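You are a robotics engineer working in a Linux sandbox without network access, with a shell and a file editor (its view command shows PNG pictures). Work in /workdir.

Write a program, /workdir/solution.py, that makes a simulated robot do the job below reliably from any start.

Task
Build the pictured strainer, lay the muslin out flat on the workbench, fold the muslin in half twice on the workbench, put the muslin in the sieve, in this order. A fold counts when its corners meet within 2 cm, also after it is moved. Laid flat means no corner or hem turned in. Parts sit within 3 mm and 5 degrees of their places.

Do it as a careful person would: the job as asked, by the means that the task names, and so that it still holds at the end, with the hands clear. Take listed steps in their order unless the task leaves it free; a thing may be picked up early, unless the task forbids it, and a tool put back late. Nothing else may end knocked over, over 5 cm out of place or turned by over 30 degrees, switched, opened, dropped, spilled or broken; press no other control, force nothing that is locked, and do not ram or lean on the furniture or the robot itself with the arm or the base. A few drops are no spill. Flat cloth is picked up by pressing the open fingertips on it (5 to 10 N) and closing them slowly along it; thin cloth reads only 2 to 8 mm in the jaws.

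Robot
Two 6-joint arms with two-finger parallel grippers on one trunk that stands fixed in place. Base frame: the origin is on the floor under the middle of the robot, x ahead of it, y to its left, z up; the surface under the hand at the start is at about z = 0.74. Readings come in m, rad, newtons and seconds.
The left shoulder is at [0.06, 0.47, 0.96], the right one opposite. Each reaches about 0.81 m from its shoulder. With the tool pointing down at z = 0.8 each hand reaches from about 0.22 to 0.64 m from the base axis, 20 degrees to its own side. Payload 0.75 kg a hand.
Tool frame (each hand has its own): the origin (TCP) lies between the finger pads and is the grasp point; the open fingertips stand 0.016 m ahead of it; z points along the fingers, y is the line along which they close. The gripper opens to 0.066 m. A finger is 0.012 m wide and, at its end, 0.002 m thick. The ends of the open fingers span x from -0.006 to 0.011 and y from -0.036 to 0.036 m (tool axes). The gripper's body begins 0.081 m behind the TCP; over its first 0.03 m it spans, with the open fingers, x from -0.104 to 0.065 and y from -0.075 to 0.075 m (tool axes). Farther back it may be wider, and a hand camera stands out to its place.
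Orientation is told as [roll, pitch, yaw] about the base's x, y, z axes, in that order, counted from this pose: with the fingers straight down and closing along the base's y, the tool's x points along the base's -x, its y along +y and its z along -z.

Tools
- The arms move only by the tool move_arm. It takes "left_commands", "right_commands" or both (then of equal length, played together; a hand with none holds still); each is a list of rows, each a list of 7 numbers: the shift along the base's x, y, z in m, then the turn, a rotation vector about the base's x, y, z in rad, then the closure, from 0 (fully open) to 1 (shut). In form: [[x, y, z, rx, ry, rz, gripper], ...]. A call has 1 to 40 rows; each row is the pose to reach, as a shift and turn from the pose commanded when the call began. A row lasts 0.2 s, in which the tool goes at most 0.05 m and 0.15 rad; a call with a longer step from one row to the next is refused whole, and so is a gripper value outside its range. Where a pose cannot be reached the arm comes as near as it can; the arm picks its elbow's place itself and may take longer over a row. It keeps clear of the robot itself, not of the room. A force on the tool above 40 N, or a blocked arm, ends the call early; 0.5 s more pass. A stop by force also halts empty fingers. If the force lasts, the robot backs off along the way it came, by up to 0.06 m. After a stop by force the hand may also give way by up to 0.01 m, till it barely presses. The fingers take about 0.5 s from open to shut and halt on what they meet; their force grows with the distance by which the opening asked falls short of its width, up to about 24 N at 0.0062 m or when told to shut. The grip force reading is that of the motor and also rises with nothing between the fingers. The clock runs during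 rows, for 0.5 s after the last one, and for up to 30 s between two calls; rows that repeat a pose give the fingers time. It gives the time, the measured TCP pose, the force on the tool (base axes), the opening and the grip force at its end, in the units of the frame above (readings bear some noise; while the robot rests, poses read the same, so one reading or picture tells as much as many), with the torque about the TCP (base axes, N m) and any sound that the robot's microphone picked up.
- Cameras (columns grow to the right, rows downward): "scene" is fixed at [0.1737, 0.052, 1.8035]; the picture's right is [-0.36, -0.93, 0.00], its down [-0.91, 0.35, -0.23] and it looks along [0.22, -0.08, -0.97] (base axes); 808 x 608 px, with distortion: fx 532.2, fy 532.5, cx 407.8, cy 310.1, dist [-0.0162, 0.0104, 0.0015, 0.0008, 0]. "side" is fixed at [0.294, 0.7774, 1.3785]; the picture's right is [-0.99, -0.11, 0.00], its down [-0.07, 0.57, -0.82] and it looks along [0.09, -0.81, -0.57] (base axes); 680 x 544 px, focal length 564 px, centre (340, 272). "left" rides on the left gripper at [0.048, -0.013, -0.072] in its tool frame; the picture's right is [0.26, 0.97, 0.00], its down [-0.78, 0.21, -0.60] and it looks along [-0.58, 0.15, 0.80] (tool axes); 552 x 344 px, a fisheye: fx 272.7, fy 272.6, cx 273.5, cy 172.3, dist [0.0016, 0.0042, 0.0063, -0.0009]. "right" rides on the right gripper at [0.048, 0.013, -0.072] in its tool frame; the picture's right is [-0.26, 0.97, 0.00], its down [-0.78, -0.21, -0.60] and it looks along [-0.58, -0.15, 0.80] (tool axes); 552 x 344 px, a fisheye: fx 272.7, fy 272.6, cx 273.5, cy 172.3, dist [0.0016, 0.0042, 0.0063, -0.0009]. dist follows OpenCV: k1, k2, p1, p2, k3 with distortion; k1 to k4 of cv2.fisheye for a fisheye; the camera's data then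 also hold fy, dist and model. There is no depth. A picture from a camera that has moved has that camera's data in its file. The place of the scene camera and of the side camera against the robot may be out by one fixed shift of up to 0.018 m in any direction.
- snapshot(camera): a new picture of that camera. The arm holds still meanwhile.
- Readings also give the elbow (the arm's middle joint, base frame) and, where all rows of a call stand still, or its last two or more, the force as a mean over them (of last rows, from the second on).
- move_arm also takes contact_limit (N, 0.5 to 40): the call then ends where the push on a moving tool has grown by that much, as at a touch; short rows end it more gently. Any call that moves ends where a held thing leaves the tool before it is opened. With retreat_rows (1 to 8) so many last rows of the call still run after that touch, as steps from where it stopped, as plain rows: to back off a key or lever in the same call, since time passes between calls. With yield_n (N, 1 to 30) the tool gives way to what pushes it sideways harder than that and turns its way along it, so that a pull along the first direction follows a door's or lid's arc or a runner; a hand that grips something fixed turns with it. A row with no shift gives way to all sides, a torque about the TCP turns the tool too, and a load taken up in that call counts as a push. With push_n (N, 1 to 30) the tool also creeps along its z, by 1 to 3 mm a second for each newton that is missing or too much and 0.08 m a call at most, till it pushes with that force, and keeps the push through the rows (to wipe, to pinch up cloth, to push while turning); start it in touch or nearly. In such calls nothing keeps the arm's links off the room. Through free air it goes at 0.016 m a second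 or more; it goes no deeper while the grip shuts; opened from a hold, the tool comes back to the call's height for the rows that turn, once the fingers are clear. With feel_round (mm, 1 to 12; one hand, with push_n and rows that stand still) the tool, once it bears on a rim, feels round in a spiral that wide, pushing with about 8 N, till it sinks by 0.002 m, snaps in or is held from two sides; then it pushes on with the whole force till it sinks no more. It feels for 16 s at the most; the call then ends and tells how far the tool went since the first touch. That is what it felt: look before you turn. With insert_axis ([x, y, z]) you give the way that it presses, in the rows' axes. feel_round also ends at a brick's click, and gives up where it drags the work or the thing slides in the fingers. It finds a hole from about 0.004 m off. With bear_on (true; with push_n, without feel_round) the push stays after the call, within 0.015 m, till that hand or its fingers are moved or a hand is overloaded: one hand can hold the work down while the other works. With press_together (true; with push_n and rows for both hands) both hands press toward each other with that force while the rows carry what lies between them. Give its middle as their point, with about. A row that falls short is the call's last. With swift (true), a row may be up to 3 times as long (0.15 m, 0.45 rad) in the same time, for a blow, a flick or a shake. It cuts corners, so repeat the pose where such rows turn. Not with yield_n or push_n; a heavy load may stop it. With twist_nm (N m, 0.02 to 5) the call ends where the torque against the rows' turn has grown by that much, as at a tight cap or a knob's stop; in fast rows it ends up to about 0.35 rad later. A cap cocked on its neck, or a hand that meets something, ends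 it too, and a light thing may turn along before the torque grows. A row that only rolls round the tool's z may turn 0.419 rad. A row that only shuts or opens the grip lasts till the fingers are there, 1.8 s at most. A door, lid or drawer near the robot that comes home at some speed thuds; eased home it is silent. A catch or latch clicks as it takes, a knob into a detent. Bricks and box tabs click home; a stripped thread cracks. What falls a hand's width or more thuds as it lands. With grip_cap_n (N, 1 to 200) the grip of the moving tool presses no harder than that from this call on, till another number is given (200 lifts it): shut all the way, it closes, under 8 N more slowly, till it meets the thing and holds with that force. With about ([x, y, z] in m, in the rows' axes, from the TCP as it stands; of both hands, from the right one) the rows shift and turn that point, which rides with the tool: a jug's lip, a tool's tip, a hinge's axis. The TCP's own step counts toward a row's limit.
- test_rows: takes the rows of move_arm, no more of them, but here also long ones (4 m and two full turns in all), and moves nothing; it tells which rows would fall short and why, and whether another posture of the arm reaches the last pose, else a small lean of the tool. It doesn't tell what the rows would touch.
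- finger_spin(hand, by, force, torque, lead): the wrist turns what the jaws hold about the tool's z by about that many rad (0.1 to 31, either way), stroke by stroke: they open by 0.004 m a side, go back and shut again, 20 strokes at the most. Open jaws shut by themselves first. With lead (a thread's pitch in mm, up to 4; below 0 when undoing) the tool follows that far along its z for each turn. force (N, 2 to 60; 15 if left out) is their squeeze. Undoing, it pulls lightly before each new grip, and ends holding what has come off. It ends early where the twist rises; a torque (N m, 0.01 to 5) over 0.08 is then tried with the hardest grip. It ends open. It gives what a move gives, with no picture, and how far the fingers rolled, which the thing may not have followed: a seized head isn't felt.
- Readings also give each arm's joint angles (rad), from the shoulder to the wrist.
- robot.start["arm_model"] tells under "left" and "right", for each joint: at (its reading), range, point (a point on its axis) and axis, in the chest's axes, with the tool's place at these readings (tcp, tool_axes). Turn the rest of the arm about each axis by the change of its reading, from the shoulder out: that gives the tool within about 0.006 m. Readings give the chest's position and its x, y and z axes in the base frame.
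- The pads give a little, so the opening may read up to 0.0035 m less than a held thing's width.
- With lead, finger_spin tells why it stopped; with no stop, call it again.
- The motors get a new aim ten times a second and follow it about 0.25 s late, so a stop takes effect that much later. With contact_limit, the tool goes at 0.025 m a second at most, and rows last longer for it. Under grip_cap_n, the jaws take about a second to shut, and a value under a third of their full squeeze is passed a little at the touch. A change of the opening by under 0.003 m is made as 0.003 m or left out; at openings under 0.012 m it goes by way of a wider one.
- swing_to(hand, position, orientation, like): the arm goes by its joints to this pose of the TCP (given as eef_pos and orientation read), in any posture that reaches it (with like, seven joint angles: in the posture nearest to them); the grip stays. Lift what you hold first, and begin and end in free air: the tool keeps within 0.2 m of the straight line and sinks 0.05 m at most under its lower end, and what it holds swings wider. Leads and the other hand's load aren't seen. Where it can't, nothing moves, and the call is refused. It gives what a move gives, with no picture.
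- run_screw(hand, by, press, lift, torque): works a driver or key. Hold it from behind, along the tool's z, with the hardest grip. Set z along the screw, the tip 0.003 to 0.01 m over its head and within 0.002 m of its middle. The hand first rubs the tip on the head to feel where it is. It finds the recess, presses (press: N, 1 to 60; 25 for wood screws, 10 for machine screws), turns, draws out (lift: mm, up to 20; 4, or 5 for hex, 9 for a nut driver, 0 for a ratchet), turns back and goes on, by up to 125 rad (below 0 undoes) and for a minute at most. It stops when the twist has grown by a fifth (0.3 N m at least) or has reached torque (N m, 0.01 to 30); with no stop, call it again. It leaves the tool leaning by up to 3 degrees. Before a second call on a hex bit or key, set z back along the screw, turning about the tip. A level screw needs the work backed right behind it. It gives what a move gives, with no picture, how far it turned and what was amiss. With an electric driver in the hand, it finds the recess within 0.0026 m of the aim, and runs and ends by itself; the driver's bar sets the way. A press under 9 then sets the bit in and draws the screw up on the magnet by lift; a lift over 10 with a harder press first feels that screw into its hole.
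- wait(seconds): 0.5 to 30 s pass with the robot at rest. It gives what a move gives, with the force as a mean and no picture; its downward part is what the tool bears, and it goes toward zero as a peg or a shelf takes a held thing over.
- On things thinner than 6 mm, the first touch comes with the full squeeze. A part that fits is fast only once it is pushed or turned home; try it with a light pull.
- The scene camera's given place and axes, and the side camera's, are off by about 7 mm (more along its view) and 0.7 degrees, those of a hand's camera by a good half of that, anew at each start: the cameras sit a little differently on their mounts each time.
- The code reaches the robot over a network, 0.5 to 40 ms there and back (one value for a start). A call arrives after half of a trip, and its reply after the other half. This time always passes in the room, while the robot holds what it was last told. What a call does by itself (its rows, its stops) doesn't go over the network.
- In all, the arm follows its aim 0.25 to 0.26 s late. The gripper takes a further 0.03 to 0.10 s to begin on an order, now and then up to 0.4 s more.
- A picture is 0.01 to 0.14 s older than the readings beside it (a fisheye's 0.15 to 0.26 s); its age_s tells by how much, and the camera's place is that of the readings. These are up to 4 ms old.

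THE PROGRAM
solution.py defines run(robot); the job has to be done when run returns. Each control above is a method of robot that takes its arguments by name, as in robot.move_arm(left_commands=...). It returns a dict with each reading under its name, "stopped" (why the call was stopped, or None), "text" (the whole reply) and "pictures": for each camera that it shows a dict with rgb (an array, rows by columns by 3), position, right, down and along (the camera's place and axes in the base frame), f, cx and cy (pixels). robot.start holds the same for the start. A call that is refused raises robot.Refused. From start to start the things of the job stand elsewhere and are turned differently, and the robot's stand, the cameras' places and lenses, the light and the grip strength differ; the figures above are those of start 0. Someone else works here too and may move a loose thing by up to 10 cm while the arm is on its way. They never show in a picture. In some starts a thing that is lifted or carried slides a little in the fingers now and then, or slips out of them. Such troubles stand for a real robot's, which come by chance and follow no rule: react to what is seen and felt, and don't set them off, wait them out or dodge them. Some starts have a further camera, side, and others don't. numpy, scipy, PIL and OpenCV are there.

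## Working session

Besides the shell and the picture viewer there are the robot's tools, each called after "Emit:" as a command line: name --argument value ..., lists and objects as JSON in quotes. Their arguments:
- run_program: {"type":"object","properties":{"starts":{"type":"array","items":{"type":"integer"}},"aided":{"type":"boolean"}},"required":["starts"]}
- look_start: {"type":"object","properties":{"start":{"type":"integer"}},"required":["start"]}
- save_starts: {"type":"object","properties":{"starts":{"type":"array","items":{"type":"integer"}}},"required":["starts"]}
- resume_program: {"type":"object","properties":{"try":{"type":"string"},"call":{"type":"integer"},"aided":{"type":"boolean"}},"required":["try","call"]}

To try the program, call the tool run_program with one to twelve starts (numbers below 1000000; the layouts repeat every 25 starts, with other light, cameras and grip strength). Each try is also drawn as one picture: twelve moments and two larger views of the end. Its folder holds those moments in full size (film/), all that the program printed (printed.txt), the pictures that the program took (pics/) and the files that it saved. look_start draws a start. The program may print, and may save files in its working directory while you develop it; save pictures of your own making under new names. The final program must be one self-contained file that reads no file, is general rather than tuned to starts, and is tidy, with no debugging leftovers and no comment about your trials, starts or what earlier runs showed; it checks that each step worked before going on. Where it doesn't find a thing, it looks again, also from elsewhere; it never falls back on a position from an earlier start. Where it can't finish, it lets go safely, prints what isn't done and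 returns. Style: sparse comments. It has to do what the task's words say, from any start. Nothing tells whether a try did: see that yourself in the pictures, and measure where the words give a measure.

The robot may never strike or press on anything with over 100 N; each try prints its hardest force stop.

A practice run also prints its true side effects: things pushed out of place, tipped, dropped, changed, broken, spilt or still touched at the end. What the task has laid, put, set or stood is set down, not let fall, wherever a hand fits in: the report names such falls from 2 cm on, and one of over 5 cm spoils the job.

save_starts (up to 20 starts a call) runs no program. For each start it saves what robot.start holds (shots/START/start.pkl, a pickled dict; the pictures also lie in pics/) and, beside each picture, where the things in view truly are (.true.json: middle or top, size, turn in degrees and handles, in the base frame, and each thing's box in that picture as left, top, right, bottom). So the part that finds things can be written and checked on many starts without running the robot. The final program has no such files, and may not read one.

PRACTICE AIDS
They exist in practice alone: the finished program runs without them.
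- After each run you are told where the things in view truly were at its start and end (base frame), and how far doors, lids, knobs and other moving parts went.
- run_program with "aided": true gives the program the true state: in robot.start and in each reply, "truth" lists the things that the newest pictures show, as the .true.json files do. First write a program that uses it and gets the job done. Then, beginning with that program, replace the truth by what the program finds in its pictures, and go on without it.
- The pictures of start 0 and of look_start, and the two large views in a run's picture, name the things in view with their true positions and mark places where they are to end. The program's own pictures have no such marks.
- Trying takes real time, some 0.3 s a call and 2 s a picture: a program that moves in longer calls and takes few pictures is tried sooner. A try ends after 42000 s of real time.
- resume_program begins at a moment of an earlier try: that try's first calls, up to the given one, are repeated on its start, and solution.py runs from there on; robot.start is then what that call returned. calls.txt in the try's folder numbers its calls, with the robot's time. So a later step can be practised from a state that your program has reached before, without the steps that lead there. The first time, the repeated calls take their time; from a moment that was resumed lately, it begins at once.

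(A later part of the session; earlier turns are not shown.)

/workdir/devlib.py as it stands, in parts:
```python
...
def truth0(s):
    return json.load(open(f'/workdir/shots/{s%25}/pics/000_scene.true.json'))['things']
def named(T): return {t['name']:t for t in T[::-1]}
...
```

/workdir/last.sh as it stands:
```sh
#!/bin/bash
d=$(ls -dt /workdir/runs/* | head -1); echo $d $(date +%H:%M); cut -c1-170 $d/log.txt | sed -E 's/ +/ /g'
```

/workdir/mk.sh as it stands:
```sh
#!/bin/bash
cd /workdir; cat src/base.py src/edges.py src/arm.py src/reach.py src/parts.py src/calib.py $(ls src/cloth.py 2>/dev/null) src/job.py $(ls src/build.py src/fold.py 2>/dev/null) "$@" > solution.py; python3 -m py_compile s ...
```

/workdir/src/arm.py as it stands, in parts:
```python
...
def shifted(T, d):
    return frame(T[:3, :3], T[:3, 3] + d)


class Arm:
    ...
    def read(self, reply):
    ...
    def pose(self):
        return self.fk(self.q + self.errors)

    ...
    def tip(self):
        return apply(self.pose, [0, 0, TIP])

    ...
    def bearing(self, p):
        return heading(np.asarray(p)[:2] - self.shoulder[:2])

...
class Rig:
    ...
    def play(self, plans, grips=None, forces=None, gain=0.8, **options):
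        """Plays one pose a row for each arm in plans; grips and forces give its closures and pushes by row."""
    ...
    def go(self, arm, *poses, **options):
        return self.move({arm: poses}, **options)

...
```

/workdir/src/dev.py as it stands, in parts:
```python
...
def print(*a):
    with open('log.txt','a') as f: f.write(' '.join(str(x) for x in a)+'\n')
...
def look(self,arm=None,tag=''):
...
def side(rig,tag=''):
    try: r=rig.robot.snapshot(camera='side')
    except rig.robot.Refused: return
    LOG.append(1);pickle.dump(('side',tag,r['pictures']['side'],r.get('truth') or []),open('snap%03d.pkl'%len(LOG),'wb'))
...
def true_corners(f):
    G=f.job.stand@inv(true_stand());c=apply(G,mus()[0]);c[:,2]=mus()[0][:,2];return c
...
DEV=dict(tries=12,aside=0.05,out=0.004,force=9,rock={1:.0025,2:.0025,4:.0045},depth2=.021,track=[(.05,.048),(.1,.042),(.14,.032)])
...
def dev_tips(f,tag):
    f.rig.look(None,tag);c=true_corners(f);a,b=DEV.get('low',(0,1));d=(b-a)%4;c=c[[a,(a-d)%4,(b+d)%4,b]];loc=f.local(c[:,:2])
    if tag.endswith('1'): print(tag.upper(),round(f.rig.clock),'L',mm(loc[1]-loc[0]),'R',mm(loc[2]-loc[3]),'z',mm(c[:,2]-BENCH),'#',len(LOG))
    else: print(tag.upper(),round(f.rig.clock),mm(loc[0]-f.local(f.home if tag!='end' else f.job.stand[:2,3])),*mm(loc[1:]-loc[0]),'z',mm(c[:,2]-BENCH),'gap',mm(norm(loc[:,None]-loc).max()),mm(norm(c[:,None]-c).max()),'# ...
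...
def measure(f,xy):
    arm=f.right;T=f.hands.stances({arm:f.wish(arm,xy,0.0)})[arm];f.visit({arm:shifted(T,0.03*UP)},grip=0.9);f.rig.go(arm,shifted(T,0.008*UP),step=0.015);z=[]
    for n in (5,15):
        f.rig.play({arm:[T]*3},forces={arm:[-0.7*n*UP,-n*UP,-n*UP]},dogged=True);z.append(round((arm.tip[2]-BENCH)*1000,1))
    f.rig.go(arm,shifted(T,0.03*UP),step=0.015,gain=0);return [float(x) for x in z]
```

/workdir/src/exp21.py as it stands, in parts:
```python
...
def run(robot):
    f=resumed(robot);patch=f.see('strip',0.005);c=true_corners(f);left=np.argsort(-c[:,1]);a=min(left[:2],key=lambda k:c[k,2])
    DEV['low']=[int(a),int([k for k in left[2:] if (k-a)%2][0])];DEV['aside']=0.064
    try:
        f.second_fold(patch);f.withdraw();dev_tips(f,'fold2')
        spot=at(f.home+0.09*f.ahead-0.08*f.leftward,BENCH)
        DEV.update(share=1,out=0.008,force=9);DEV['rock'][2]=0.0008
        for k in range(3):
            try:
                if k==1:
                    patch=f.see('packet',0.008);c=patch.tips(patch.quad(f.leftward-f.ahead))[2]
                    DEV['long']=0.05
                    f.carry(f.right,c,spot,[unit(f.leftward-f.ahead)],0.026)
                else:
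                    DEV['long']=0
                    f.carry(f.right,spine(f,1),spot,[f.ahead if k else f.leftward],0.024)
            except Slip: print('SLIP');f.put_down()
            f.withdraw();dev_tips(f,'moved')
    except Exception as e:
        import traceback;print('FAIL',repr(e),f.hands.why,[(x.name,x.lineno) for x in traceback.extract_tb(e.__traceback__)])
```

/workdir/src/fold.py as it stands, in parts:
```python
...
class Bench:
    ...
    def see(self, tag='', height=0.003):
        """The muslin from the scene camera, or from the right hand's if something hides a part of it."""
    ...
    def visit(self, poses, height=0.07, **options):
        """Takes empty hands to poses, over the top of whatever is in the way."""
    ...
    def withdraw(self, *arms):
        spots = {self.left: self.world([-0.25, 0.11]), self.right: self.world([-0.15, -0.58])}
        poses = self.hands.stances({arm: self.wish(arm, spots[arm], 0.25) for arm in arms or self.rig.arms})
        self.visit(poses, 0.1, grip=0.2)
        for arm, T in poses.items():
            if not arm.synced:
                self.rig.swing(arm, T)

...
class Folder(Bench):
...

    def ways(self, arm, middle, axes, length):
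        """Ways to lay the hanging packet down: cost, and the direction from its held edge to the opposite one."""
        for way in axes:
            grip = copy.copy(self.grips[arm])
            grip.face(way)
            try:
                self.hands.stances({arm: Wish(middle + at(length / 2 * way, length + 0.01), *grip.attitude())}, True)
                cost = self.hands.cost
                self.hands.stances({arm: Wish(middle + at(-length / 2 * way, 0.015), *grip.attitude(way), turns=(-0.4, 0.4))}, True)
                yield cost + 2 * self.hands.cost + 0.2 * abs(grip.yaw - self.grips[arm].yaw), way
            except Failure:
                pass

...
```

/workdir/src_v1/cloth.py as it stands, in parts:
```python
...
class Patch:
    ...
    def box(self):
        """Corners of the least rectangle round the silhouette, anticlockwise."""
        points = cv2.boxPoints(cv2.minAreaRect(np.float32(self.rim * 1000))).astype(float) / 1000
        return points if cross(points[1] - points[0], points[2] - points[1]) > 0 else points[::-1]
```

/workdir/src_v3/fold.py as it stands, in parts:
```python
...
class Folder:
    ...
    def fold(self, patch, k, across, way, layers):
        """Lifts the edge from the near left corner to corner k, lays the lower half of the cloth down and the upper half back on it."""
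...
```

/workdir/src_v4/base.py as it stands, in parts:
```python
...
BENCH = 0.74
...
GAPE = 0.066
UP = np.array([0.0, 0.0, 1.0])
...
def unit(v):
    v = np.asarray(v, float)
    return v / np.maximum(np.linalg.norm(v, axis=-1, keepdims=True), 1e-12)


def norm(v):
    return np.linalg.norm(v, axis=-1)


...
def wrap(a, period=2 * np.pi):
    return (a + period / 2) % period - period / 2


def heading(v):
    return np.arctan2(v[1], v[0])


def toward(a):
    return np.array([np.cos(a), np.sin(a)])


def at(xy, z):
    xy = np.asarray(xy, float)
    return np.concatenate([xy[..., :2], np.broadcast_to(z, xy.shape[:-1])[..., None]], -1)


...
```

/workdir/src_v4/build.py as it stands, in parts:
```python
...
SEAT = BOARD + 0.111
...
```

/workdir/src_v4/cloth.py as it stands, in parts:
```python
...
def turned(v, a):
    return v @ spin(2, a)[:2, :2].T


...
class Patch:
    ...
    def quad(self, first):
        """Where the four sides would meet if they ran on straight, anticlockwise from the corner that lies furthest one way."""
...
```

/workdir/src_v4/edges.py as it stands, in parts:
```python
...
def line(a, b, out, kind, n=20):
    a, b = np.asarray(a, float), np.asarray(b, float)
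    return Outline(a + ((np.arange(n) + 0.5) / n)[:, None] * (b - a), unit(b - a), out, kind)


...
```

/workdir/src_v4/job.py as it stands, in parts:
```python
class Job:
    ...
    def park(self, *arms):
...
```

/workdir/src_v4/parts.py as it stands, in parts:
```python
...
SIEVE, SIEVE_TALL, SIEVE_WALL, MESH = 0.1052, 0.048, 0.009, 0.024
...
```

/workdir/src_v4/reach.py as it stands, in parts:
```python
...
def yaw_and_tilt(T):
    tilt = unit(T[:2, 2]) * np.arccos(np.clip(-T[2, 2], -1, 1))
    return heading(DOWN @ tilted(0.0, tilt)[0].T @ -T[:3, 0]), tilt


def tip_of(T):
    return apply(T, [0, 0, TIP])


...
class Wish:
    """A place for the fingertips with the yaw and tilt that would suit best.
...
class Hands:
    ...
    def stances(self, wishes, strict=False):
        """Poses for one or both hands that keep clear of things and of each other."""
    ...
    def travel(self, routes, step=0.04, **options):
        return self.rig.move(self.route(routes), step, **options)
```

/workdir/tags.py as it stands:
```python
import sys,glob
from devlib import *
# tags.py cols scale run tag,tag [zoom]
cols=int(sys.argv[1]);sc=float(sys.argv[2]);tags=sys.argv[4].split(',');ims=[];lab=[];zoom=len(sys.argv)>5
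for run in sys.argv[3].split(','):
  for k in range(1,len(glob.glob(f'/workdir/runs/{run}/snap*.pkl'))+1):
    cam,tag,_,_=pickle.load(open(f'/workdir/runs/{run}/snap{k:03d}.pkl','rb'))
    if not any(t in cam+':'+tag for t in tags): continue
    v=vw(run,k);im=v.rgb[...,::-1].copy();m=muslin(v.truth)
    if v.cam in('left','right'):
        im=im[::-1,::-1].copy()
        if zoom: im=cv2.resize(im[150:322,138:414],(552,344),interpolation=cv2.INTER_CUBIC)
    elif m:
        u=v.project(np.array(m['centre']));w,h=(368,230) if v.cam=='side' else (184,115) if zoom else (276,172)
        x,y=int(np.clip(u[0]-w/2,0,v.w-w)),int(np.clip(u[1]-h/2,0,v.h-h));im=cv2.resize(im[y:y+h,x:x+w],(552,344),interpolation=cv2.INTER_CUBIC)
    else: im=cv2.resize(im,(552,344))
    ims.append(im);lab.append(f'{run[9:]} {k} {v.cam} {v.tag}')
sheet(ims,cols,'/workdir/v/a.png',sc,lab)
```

View /workdir/v/a.png

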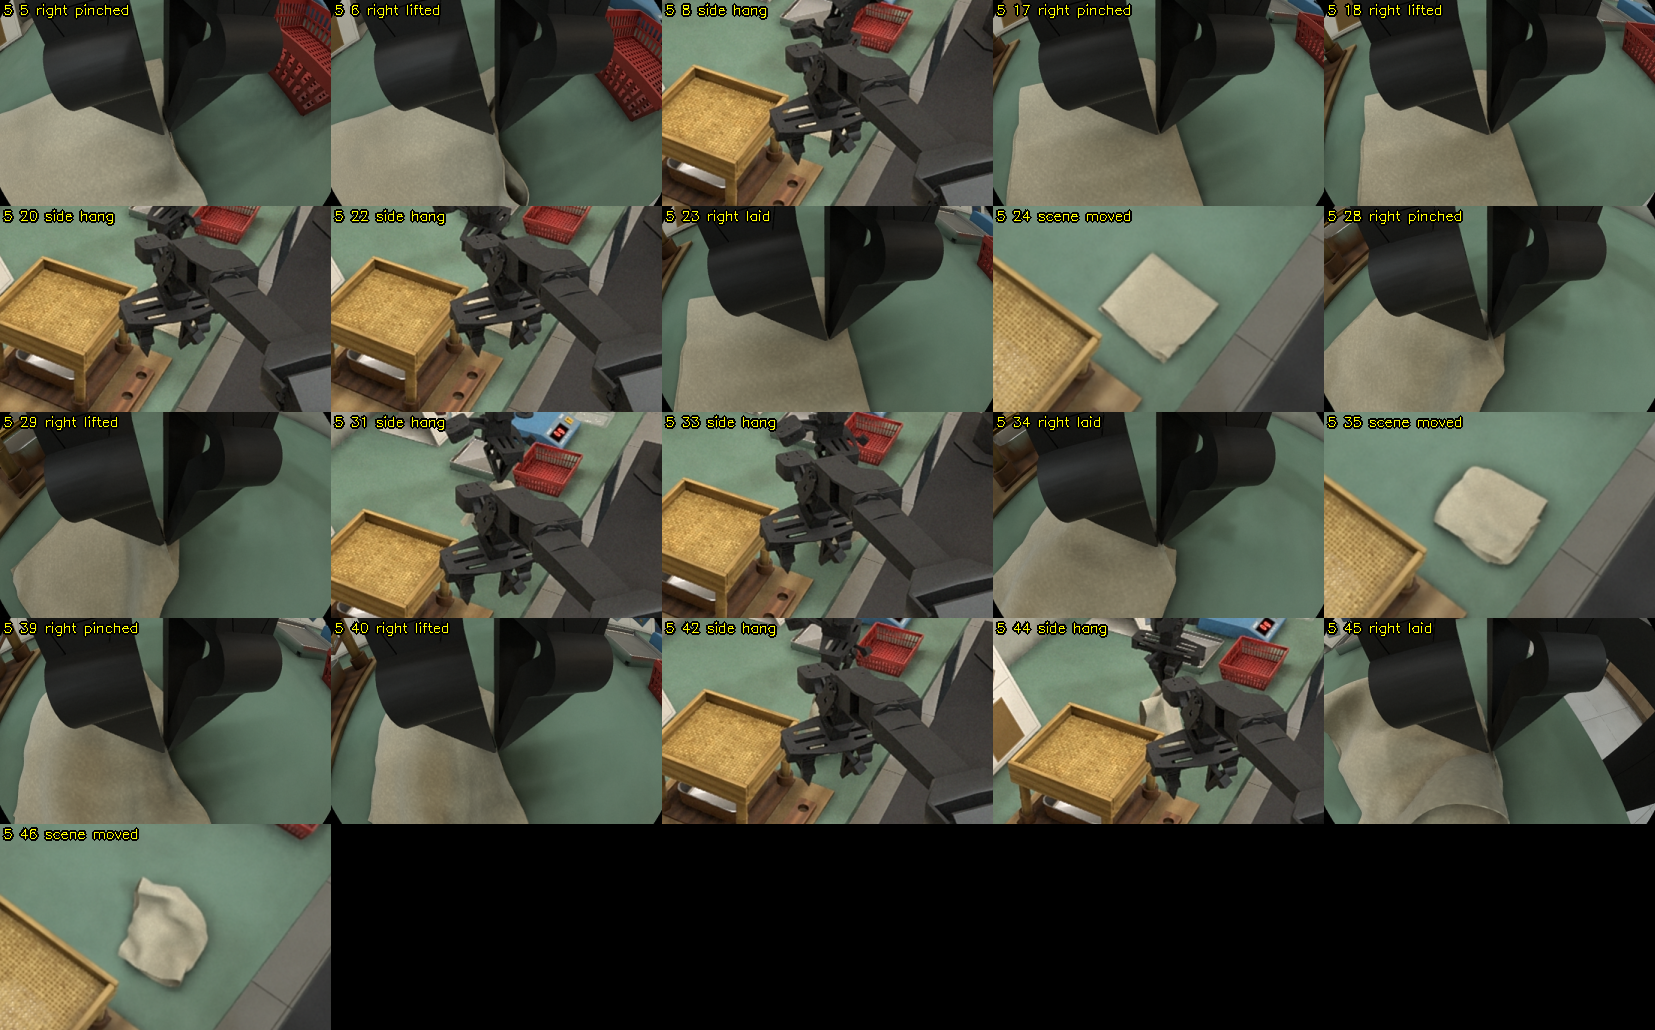

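```bash
cd /workdir && python3 - <<'EOF'
s=open('src/fold.py').read()
a=s.index("    def ways(self")
new='''    def straddle(self, arm, p, line, height=0.0, lean=0.0, turns=(-0.3, 0.3)):
        """A pose with the fingertips level along a line."""
        yaw = arm.bearing(p) + wrap(heading(line) - np.pi / 2 - arm.bearing(p), np.pi)
        return self.hands.stances({arm: Wish(at(p, BENCH + height), yaw, lean * toward(yaw), level=True, turns=turns)}, True)[arm]

    def slide(self, arm, T, gaps, force):
        """Presses both fingertips on the cloth while they shut or open through these gaps."""
        gaps = np.r_[[gaps[0]] * 3, gaps, [gaps[-1]] * 3]
        push = np.r_[0, 0.5, np.ones(len(gaps) - 3), 0.3][:, None] * -force * UP
        self.rig.play({arm: [T] * len(gaps)}, {arm: 1 - gaps / GAPE}, {arm: push}, dogged=True)

    def carry(self, arm, A, B, gap, force, way):
        """Gathers all layers of the packet into a ridge, carries it by that, and spreads it again."""
        self.visit({arm: shifted(A, 0.04 * UP)}, grip=1 - gap / GAPE)
        self.rig.go(arm, shifted(A, 0.005 * UP), step=0.015)
        self.slide(arm, A, np.linspace(gap, 0, 12), force)
        self.rig.look(arm, 'pinched')
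        print('  gather', arm.name[0], round(arm.width * 1000, 1), 'rock', round(arm.pose[2, 1], 3), 'lean', round(norm(yaw_and_tilt(A)[1]), 2), round(norm(yaw_and_tilt(B)[1]), 2))
        dev_tips(self, 'gathered')
        top = max(A[2, 3], B[2, 3]) + 0.11
        self.hands.travel({arm: ([], shifted(A, (top - A[2, 3]) * UP))}, 0.025)
        self.rig.look(arm, 'lifted')
        dev_tips(self, 'up')
        side(self.rig, 'hang')
        self.hands.travel({arm: ([at(tip_of(B)[:2] + 0.035 * way, z) for z in (top, B[2, 3] + 0.04)], shifted(B, 0.008 * UP))}, 0.025)
        self.rig.look(arm, 'laid')
        self.slide(arm, B, np.linspace(0, gap, 10), 6)
        self.rig.go(arm, shifted(B, 0.06 * UP), step=0.015, gain=0, dogged=True)
'''
open('src/fold.py','w').write(s[:a]+new)
s=open('src/exp21.py').read()
a=s.index("        DEV.update");b=s.index("    except Exception")
s=s[:a]+'''        f.job.park(f.left)
        for arm,gap,force,du,dw in ((f.right,.064,14,.046,.05),(f.right,.045,14,.035,.04),(f.left,.064,14,.046,.05)):
            patch=f.see('packet',0.008);box=patch.quad(f.leftward-f.ahead);u,w=unit(box[[3,1]]-box[0])
            p=box[0]+du*u+dw*w
            A=f.straddle(arm,p,u)
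            B=A if arm is f.right else f.straddle(arm,f.job.stand[:2,3]+p-box.mean(0),u,SEAT+MESH-BENCH,norm(yaw_and_tilt(A)[1]))
            f.carry(arm,A,B,gap,force,u)
            f.withdraw(arm);dev_tips(f,'moved')
'''+s[b:]
open('src/exp21.py','w').write(s)
EOF
./mk.sh src/dev.py src/exp21.py
```

```text
(no output)
```

Emit:
resume_program --try "031_start5" --call 323 --aided true

```text
start 5: the program ran to its end; ended at 526 s after 76 calls; force stops 0; side effects: none; picture: runs/043_start5/film.png
truly, at the start (base frame, m): bamboo leg middle [0.338, 0.324, 0.81], turned 89.0 degrees; bamboo leg middle [0.336, 0.264, 0.81], turned 89.0 degrees; bamboo leg middle [0.335, 0.204, 0.81], turned 89.0 degrees; bamboo leg middle [0.334, 0.144, 0.81], turned 89.0 degrees; sieve middle [0.551, 0.4, 0.772], turned 178.0 degrees; muslin middle [0.461, -0.12, 0.76], its own corners [[0.552, -0.113, 0.741], [0.5, -0.052, 0.741], [0.399, -0.062, 0.741], [0.477, -0.2, 0.741]], 21% lying open; workbench top [0.599, -0.096, 0.74], turned 89.0 degrees; sieve top [0.551, 0.4, 0.772], turned -2.0 degrees; drip stand middle [0.495, 0.171, 0.771], turned -91.0 degrees; parts board middle [0.462, 0.292, 0.75], turned -91.0 degrees; basket middle [0.374, -0.462, 0.765], turned -91.0 degrees
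truly, at the end (base frame, m): bamboo leg middle [0.58, 0.261, 0.816], turned 114.0 degrees; bamboo leg middle [0.402, 0.088, 0.816], turned 51.0 degrees; bamboo leg middle [0.404, 0.264, 0.816], turned 108.0 degrees; sieve middle [0.491, 0.174, 0.883], turned 179.0 degrees; muslin middle [0.491, 0.176, 0.894], its own corners [[0.455, 0.25, 0.886], [0.433, 0.232, 0.884], [0.48, 0.231, 0.884], [0.439, 0.237, 0.884]], 22% lying open; workbench top [0.599, -0.096, 0.74], turned 89.0 degrees; sieve top [0.491, 0.174, 0.883], turned 89.0 degrees; basket middle [0.374, -0.462, 0.765], turned -91.0 degrees; parts board middle [0.462, 0.292, 0.75], turned -91.0 degrees; steel platter middle [0.549, -0.465, 0.752], turned -91.0 degrees; drip stand middle [0.491, 0.174, 0.771], turned -91.0 degrees; small balance middle [0.482, -0.679, 0.772], turned -91.0 degrees; yellow key middle [0.403, -0.727, 0.773], slid to -0.0 (shut 0.0, open 0.002)
truly, parts that move: yellow key slides from 0 (shut) to 2 (open) mm: -0 at the start, -0 to -0 on the way, -0 at the end
```

```bash
cd /workdir && ./last.sh | tail -n +9; python3 tags.py 5 0.6 043_start5 pinched,lifted,side:hang,laid,moved,end,fold2,half
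```

```text
 land [0 1]
FOLD2 444 [ 15 -15] [-1 -1] [5 3] [ 0 -5] z [ 1 1 10 8] gap 9 12 # 13
 gather r 3.6 rock 0.001 lean 0.0 0.0
GATHERED 456 [ 39 -14] [-13 -1] [2 1] [-14 -17] z [ 1 2 12 3] gap 24 26 # 16
UP 458 [ 55 -19] [-12 0] [-10 3] [-20 -10] z [ 96 88 117 103] gap 22 29 # 18
MOVED 469 [ 88 -29] [-55 1] [-38 12] [-67 -6] z [9 1 1 1] gap 67 68 # 21
 gather r 3.4 rock -0.015 lean 0.0 0.0
GATHERED 479 [ 80 -32] [-38 4] [-46 -1] [-46 -13] z [2 1 6 1] gap 48 48 # 24
UP 481 [ 58 -43] [-14 17] [-25 9] [-24 3] z [ 78 99 113 101] gap 27 44 # 26
MOVED 493 [ 81 -35] [-27 15] [-36 22] [-53 2] z [1 1 5 1] gap 53 53 # 29
 gather l 7.4 rock 0.012 lean 0.3 0.3
GATHERED 509 [ 92 -32] [-23 4] [-26 11] [-33 -6] z [3 1 9 1] gap 33 33 # 32
UP 512 [ 75 -16] [-17 5] [-25 10] [-23 -1] z [250 241 257 239] gap 27 28 # 34
MOVED 526 [180 239] [-41 5] [-26 18] [-47 0] z [144 144 146 144] gap 47 47 # 37
```

View /workdir/v/a.png

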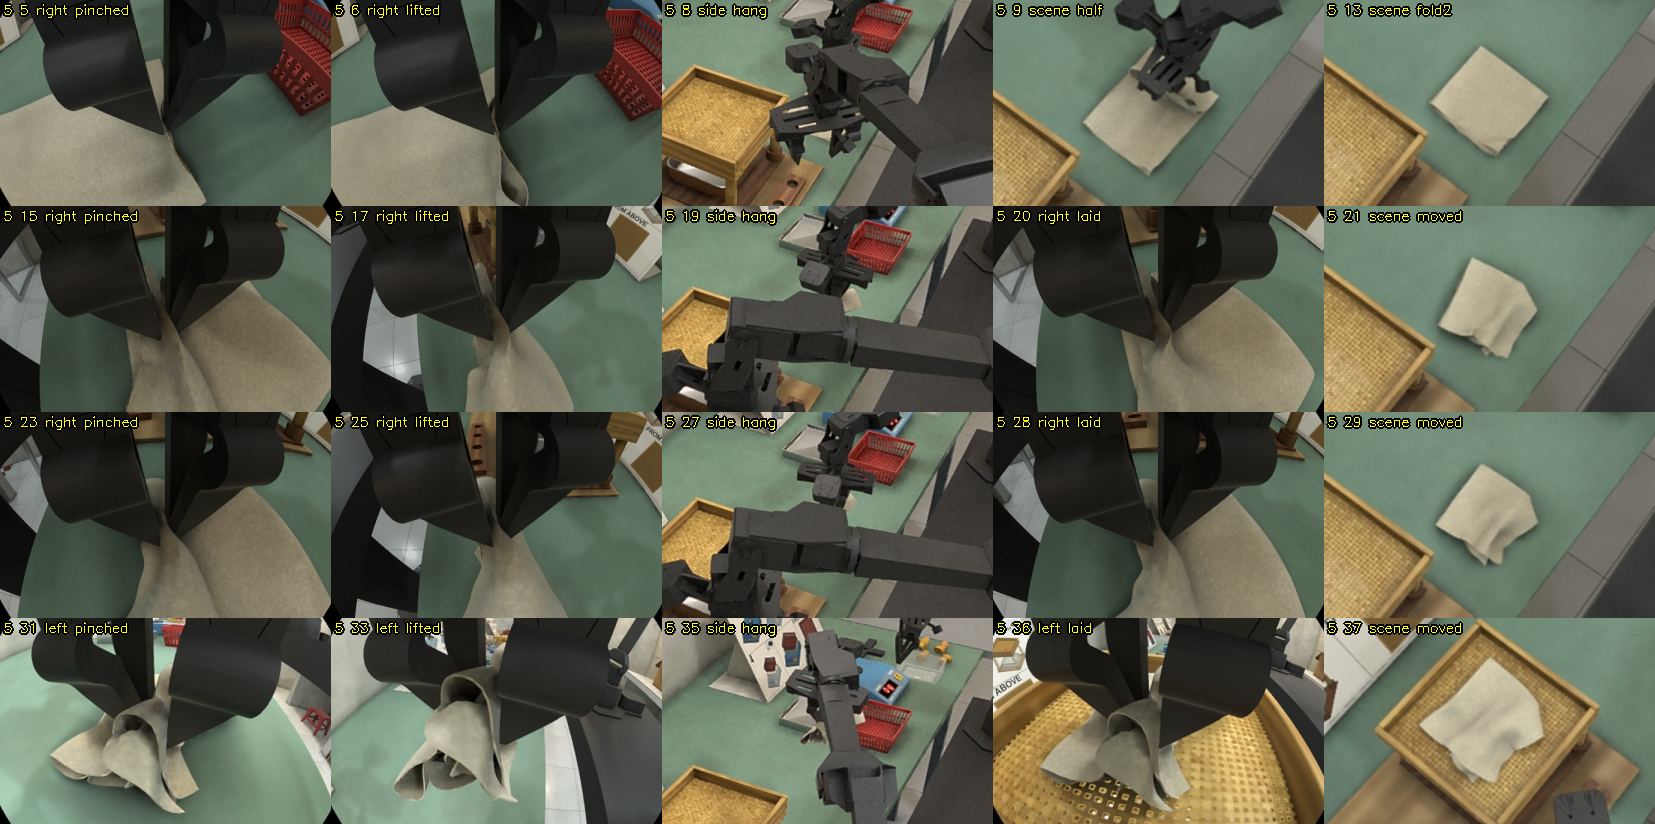

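```bash
cd /workdir && python3 - <<'EOF'
s=open('src/fold.py').read()
a=s.index("    def slide(self")
new='''    def slide(self, arm, T, gaps, force, drift=np.zeros(2)):
        """Presses both fingertips on the cloth while they shut or open through these gaps, and the hand drifts."""
        gaps = np.r_[[gaps[0]] * 3, gaps, [gaps[-1]] * 3]
        push = np.r_[0, 0.5, np.ones(len(gaps) - 3), 0.3][:, None] * -force * UP
        poses = [shifted(T, at(drift, 0.0) * (g - gaps[0]) / (gaps[-1] - gaps[0])) for g in gaps]
        self.rig.play({arm: poses}, {arm: 1 - gaps / GAPE}, {arm: push}, dogged=True)
        return poses[-1]

    def carry(self, arm, A, B, gap, force, way, wing, length):
        """Gathers all layers of the packet into a ridge, carries it by that, and spreads it again."""
        self.visit({arm: shifted(A, 0.04 * UP)}, grip=1 - gap / GAPE)
        self.rig.go(arm, shifted(A, 0.005 * UP), step=0.015)
        self.rig.look(arm, 'low')
        self.slide(arm, A, np.linspace(gap, 0, 10), force)
        self.rig.look(arm, 'pinched')
        self.rig.go(arm, shifted(A, at(0.01 * way, 0.045)), step=0.015, gain=0)
        self.rig.look(arm, 'lifted')
        print('  gather', arm.name[0], round(arm.width * 1000, 1), gap, force, wing)
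        dev_tips(self, 'raised')
        if true_corners(self)[:, 2].min() > BENCH + 0.005:
            top = max(A[2, 3], B[2, 3]) + length + 0.04
            self.hands.travel({arm: ([], shifted(A, at(0.05 * way, top - A[2, 3])))}, 0.025)
            dev_tips(self, 'up')
            side(self.rig, 'hang')
            track = (length, top - B[2, 3]), (length, length + 0.01), (0.7 * length, 0.85 * length), (0, wing + 0.025), (-wing - 0.012, wing + 0.012)
            self.hands.travel({arm: ([tip_of(B) + at(d * way, h) for d, h in track], shifted(B, 0.005 * UP))}, 0.02)
        else:
            B = A
            self.rig.go(arm, shifted(A, at(-0.012 * way, 0.02)), shifted(A, 0.005 * UP), step=0.015)
        self.rig.look(arm, 'laid')
        T = self.slide(arm, B, np.linspace(0, gap, 10), 8, -(gap / 2 + 0.005) * way)
        self.rig.go(arm, shifted(T, 0.06 * UP), step=0.015, gain=0, dogged=True)
'''
open('src/fold.py','w').write(s[:a]+new)
s=open('src/exp21.py').read()
a=s.index("        f.job.park");b=s.index("    except Exception")
s=s[:a]+'''        arm=f.right
        for gap,force,wing,dw in ((.034,20,.007,.04),(.048,20,.007,.04),(.04,20,.014,0)):
            patch=f.see('packet',0.008);box=patch.quad(f.leftward-f.ahead);u,w=unit(box[[3,1]]-box[0])
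            c=patch.tip(box[0]+dw*w,u if dw else unit(u+w))
            A=f.straddle(arm,c.p+(wing+gap/2)*c.inward,c.inward)
            f.carry(arm,A,A,gap,force,c.inward,wing,(.136 if dw else .19)-wing-gap)
            f.withdraw(arm);dev_tips(f,'moved')
'''+s[b:]
open('src/exp21.py','w').write(s)
EOF
./mk.sh src/dev.py src/exp21.py
```

```text
(no output)
```

Emit:
resume_program --try "031_start5" --call 323 --aided true

```text
start 5: the program ran to its end; ended at 513 s after 74 calls; force stops 1, the hardest at 46 N; side effects: none; picture: runs/044_start5/film.png
truly, at the start (base frame, m): bamboo leg middle [0.338, 0.324, 0.81], turned 89.0 degrees; bamboo leg middle [0.336, 0.264, 0.81], turned 89.0 degrees; bamboo leg middle [0.335, 0.204, 0.81], turned 89.0 degrees; bamboo leg middle [0.334, 0.144, 0.81], turned 89.0 degrees; sieve middle [0.551, 0.4, 0.772], turned 178.0 degrees; muslin middle [0.461, -0.12, 0.76], its own corners [[0.552, -0.113, 0.741], [0.5, -0.052, 0.741], [0.399, -0.062, 0.741], [0.477, -0.2, 0.741]], 21% lying open; workbench top [0.599, -0.096, 0.74], turned 89.0 degrees; sieve top [0.551, 0.4, 0.772], turned -2.0 degrees; drip stand middle [0.495, 0.171, 0.771], turned -91.0 degrees; parts board middle [0.462, 0.292, 0.75], turned -91.0 degrees; basket middle [0.374, -0.462, 0.765], turned -91.0 degrees
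truly, at the end (base frame, m): bamboo leg middle [0.58, 0.261, 0.816], turned 114.0 degrees; bamboo leg middle [0.401, 0.088, 0.816], turned 51.0 degrees; bamboo leg middle [0.404, 0.264, 0.816], turned 108.0 degrees; sieve middle [0.491, 0.174, 0.883], turned 179.0 degrees; muslin middle [0.295, -0.057, 0.744], its own corners [[0.232, 0.006, 0.749], [0.262, -0.012, 0.745], [0.237, -0.006, 0.734], [0.232, -0.008, 0.732]], 27% lying open; workbench top [0.599, -0.096, 0.74], turned 89.0 degrees; sieve top [0.491, 0.174, 0.883], turned 89.0 degrees; basket middle [0.374, -0.462, 0.765], turned -91.0 degrees; parts board middle [0.462, 0.292, 0.75], turned -91.0 degrees; steel platter middle [0.549, -0.465, 0.752], turned -91.0 degrees; drip stand middle [0.491, 0.174, 0.771], turned -91.0 degrees; small balance middle [0.482, -0.679, 0.772], turned -91.0 degrees; yellow key middle [0.403, -0.727, 0.773], slid to -0.0 (shut 0.0, open 0.002)
truly, parts that move: yellow key slides from 0 (shut) to 2 (open) mm: -0 at the start, -0 to -0 on the way, -0 at the end
```

```bash
cd /workdir && ./last.sh | tail -n +10; python3 tags.py 5 0.6 044_start5 low,pinched,lifted,laid,moved,end,fold2,half z
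```

```text
FOLD2 444 [ 15 -14] [-1 -2] [6 1] [ 0 -8] z [ 1 2 11 8] gap 11 12 # 13
 STOP 451.6 slide<carry<_run_code<_run_m in row 11 (right hand): the force on the too
 gather r 2.0 0.034 20 0.007
RAISED 455 [ 10 -16] [-1 -2] [4 0] [ 18 -15] z [ 1 1 12 43] gap 24 48 # 18
MOVED 466 [-21 -10] [-1 -2] [0 1] [ 5 -15] z [ 1 1 13 9] gap 17 18 # 20
 gather r 2.3 0.048 20 0.007
RAISED 477 [-27 -15] [-1 -2] [22 0] [ 38 -10] z [ 1 6 49 53] gap 40 65 # 25
MOVED 487 [-45 -13] [-1 -1] [-4 6] [17 -6] z [ 1 1 12 7] gap 25 25 # 27
 gather r 2.0 0.04 20 0.014
RAISED 503 [-47 -14] [-1 -9] [ 40 -11] [ 46 -22] z [ 1 8 33 52] gap 51 72 # 32
MOVED 513 [-56 -5] [-5 -2] [-5 12] [25 -5] z [-6 -8 9 5] gap 35 35 # 34
```

View /workdir/v/a.png

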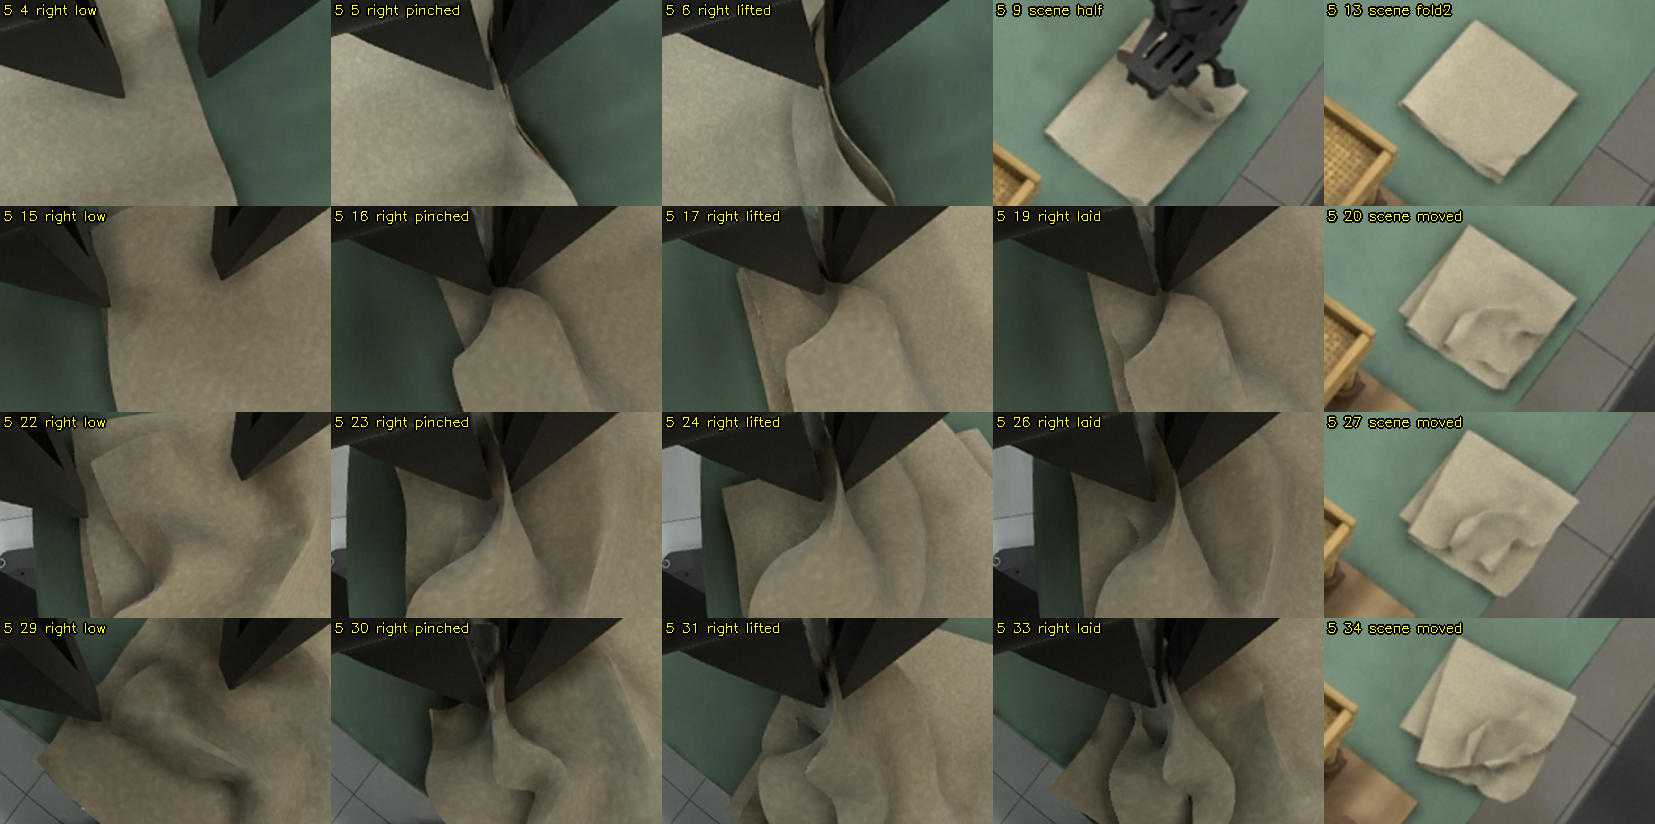

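```bash
cd /workdir; ls runs/044_start5/film | head -20; python3 -c "
from devlib import *
for s in range(25):
    t=named(truth0(s))['drip stand'];a=wrap(np.radians(t['yaw']+90));p=np.array(t['centre'][:2])+turned(np.array([-.234,-.18]),a)
    print(s,np.round(t['centre'][:2],2),round(np.degrees(a)),'edge',p.round(3),end=' | ')
"; python3 -c "
import cv2,numpy as np
a=cv2.imread('start0/pics/000_scene.png');b=cv2.imread('start0/pics/000_side.png')
cv2.imwrite('v/a.png',np.hstack([cv2.resize(a,(723,544)),b]))"
```

```text
00_416s.png
01_421s.png
02_435s.png
03_435s.png
04_444s.png
05_455s.png
06_466s.png
07_477s.png
08_487s.png
09_487s.png
10_513s.png
11_513s.png
0 [0.48 0.03] 1 edge [ 0.247 -0.152] | 1 [ 0.54 -0.02] -5 edge [ 0.294 -0.174] | 2 [0.54 0.23] -3 edge [0.3  0.06] | 3 [0.55 0.01] 0 edge [ 0.316 -0.17 ] | 4 [0.49 0.12] 3 edge [ 0.267 -0.069] | 5 [0.5  0.17] -1 edge [ 0.258 -0.005] | 6 [0.49 0.  ] 4 edge [ 0.265 -0.196] | 7 [0.5  0.03] 2 edge [ 0.271 -0.154] | 8 [0.5  0.04] -3 edge [ 0.262 -0.132] | 9 [ 0.48 -0.03] -5 edge [ 0.226 -0.189] | 10 [0.47 0.11] 2 edge [ 0.246 -0.082] | 11 [0.5  0.19] 1 edge [0.266 0.002] | 12 [ 0.5 -0. ] -4 edge [ 0.255 -0.164] | 13 [0.47 0.14] 6 edge [ 0.258 -0.068] | 14 [0.5 0.2] 0 edge [0.271 0.015] | 15 [ 0.5 -0. ] 3 edge [ 0.28  -0.197] | 16 [0.49 0.21] 2 edge [0.266 0.02 ] | 17 [0.49 0.13] 6 edge [ 0.277 -0.073] | 18 [0.47 0.07] 2 edge [ 0.244 -0.119] | 19 [0.48 0.05] 1 edge [ 0.253 -0.132] | 20 [0.5  0.18] -2 edge [0.256 0.012] | 21 [0.47 0.11] 3 edge [ 0.245 -0.079] | 22 [0.5  0.03] -6 edge [ 0.251 -0.128] | 23 [0.5  0.15] 7 edge [ 0.287 -0.056] | 24 [0.49 0.08] -1 edge [ 0.254 -0.097] | 
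```

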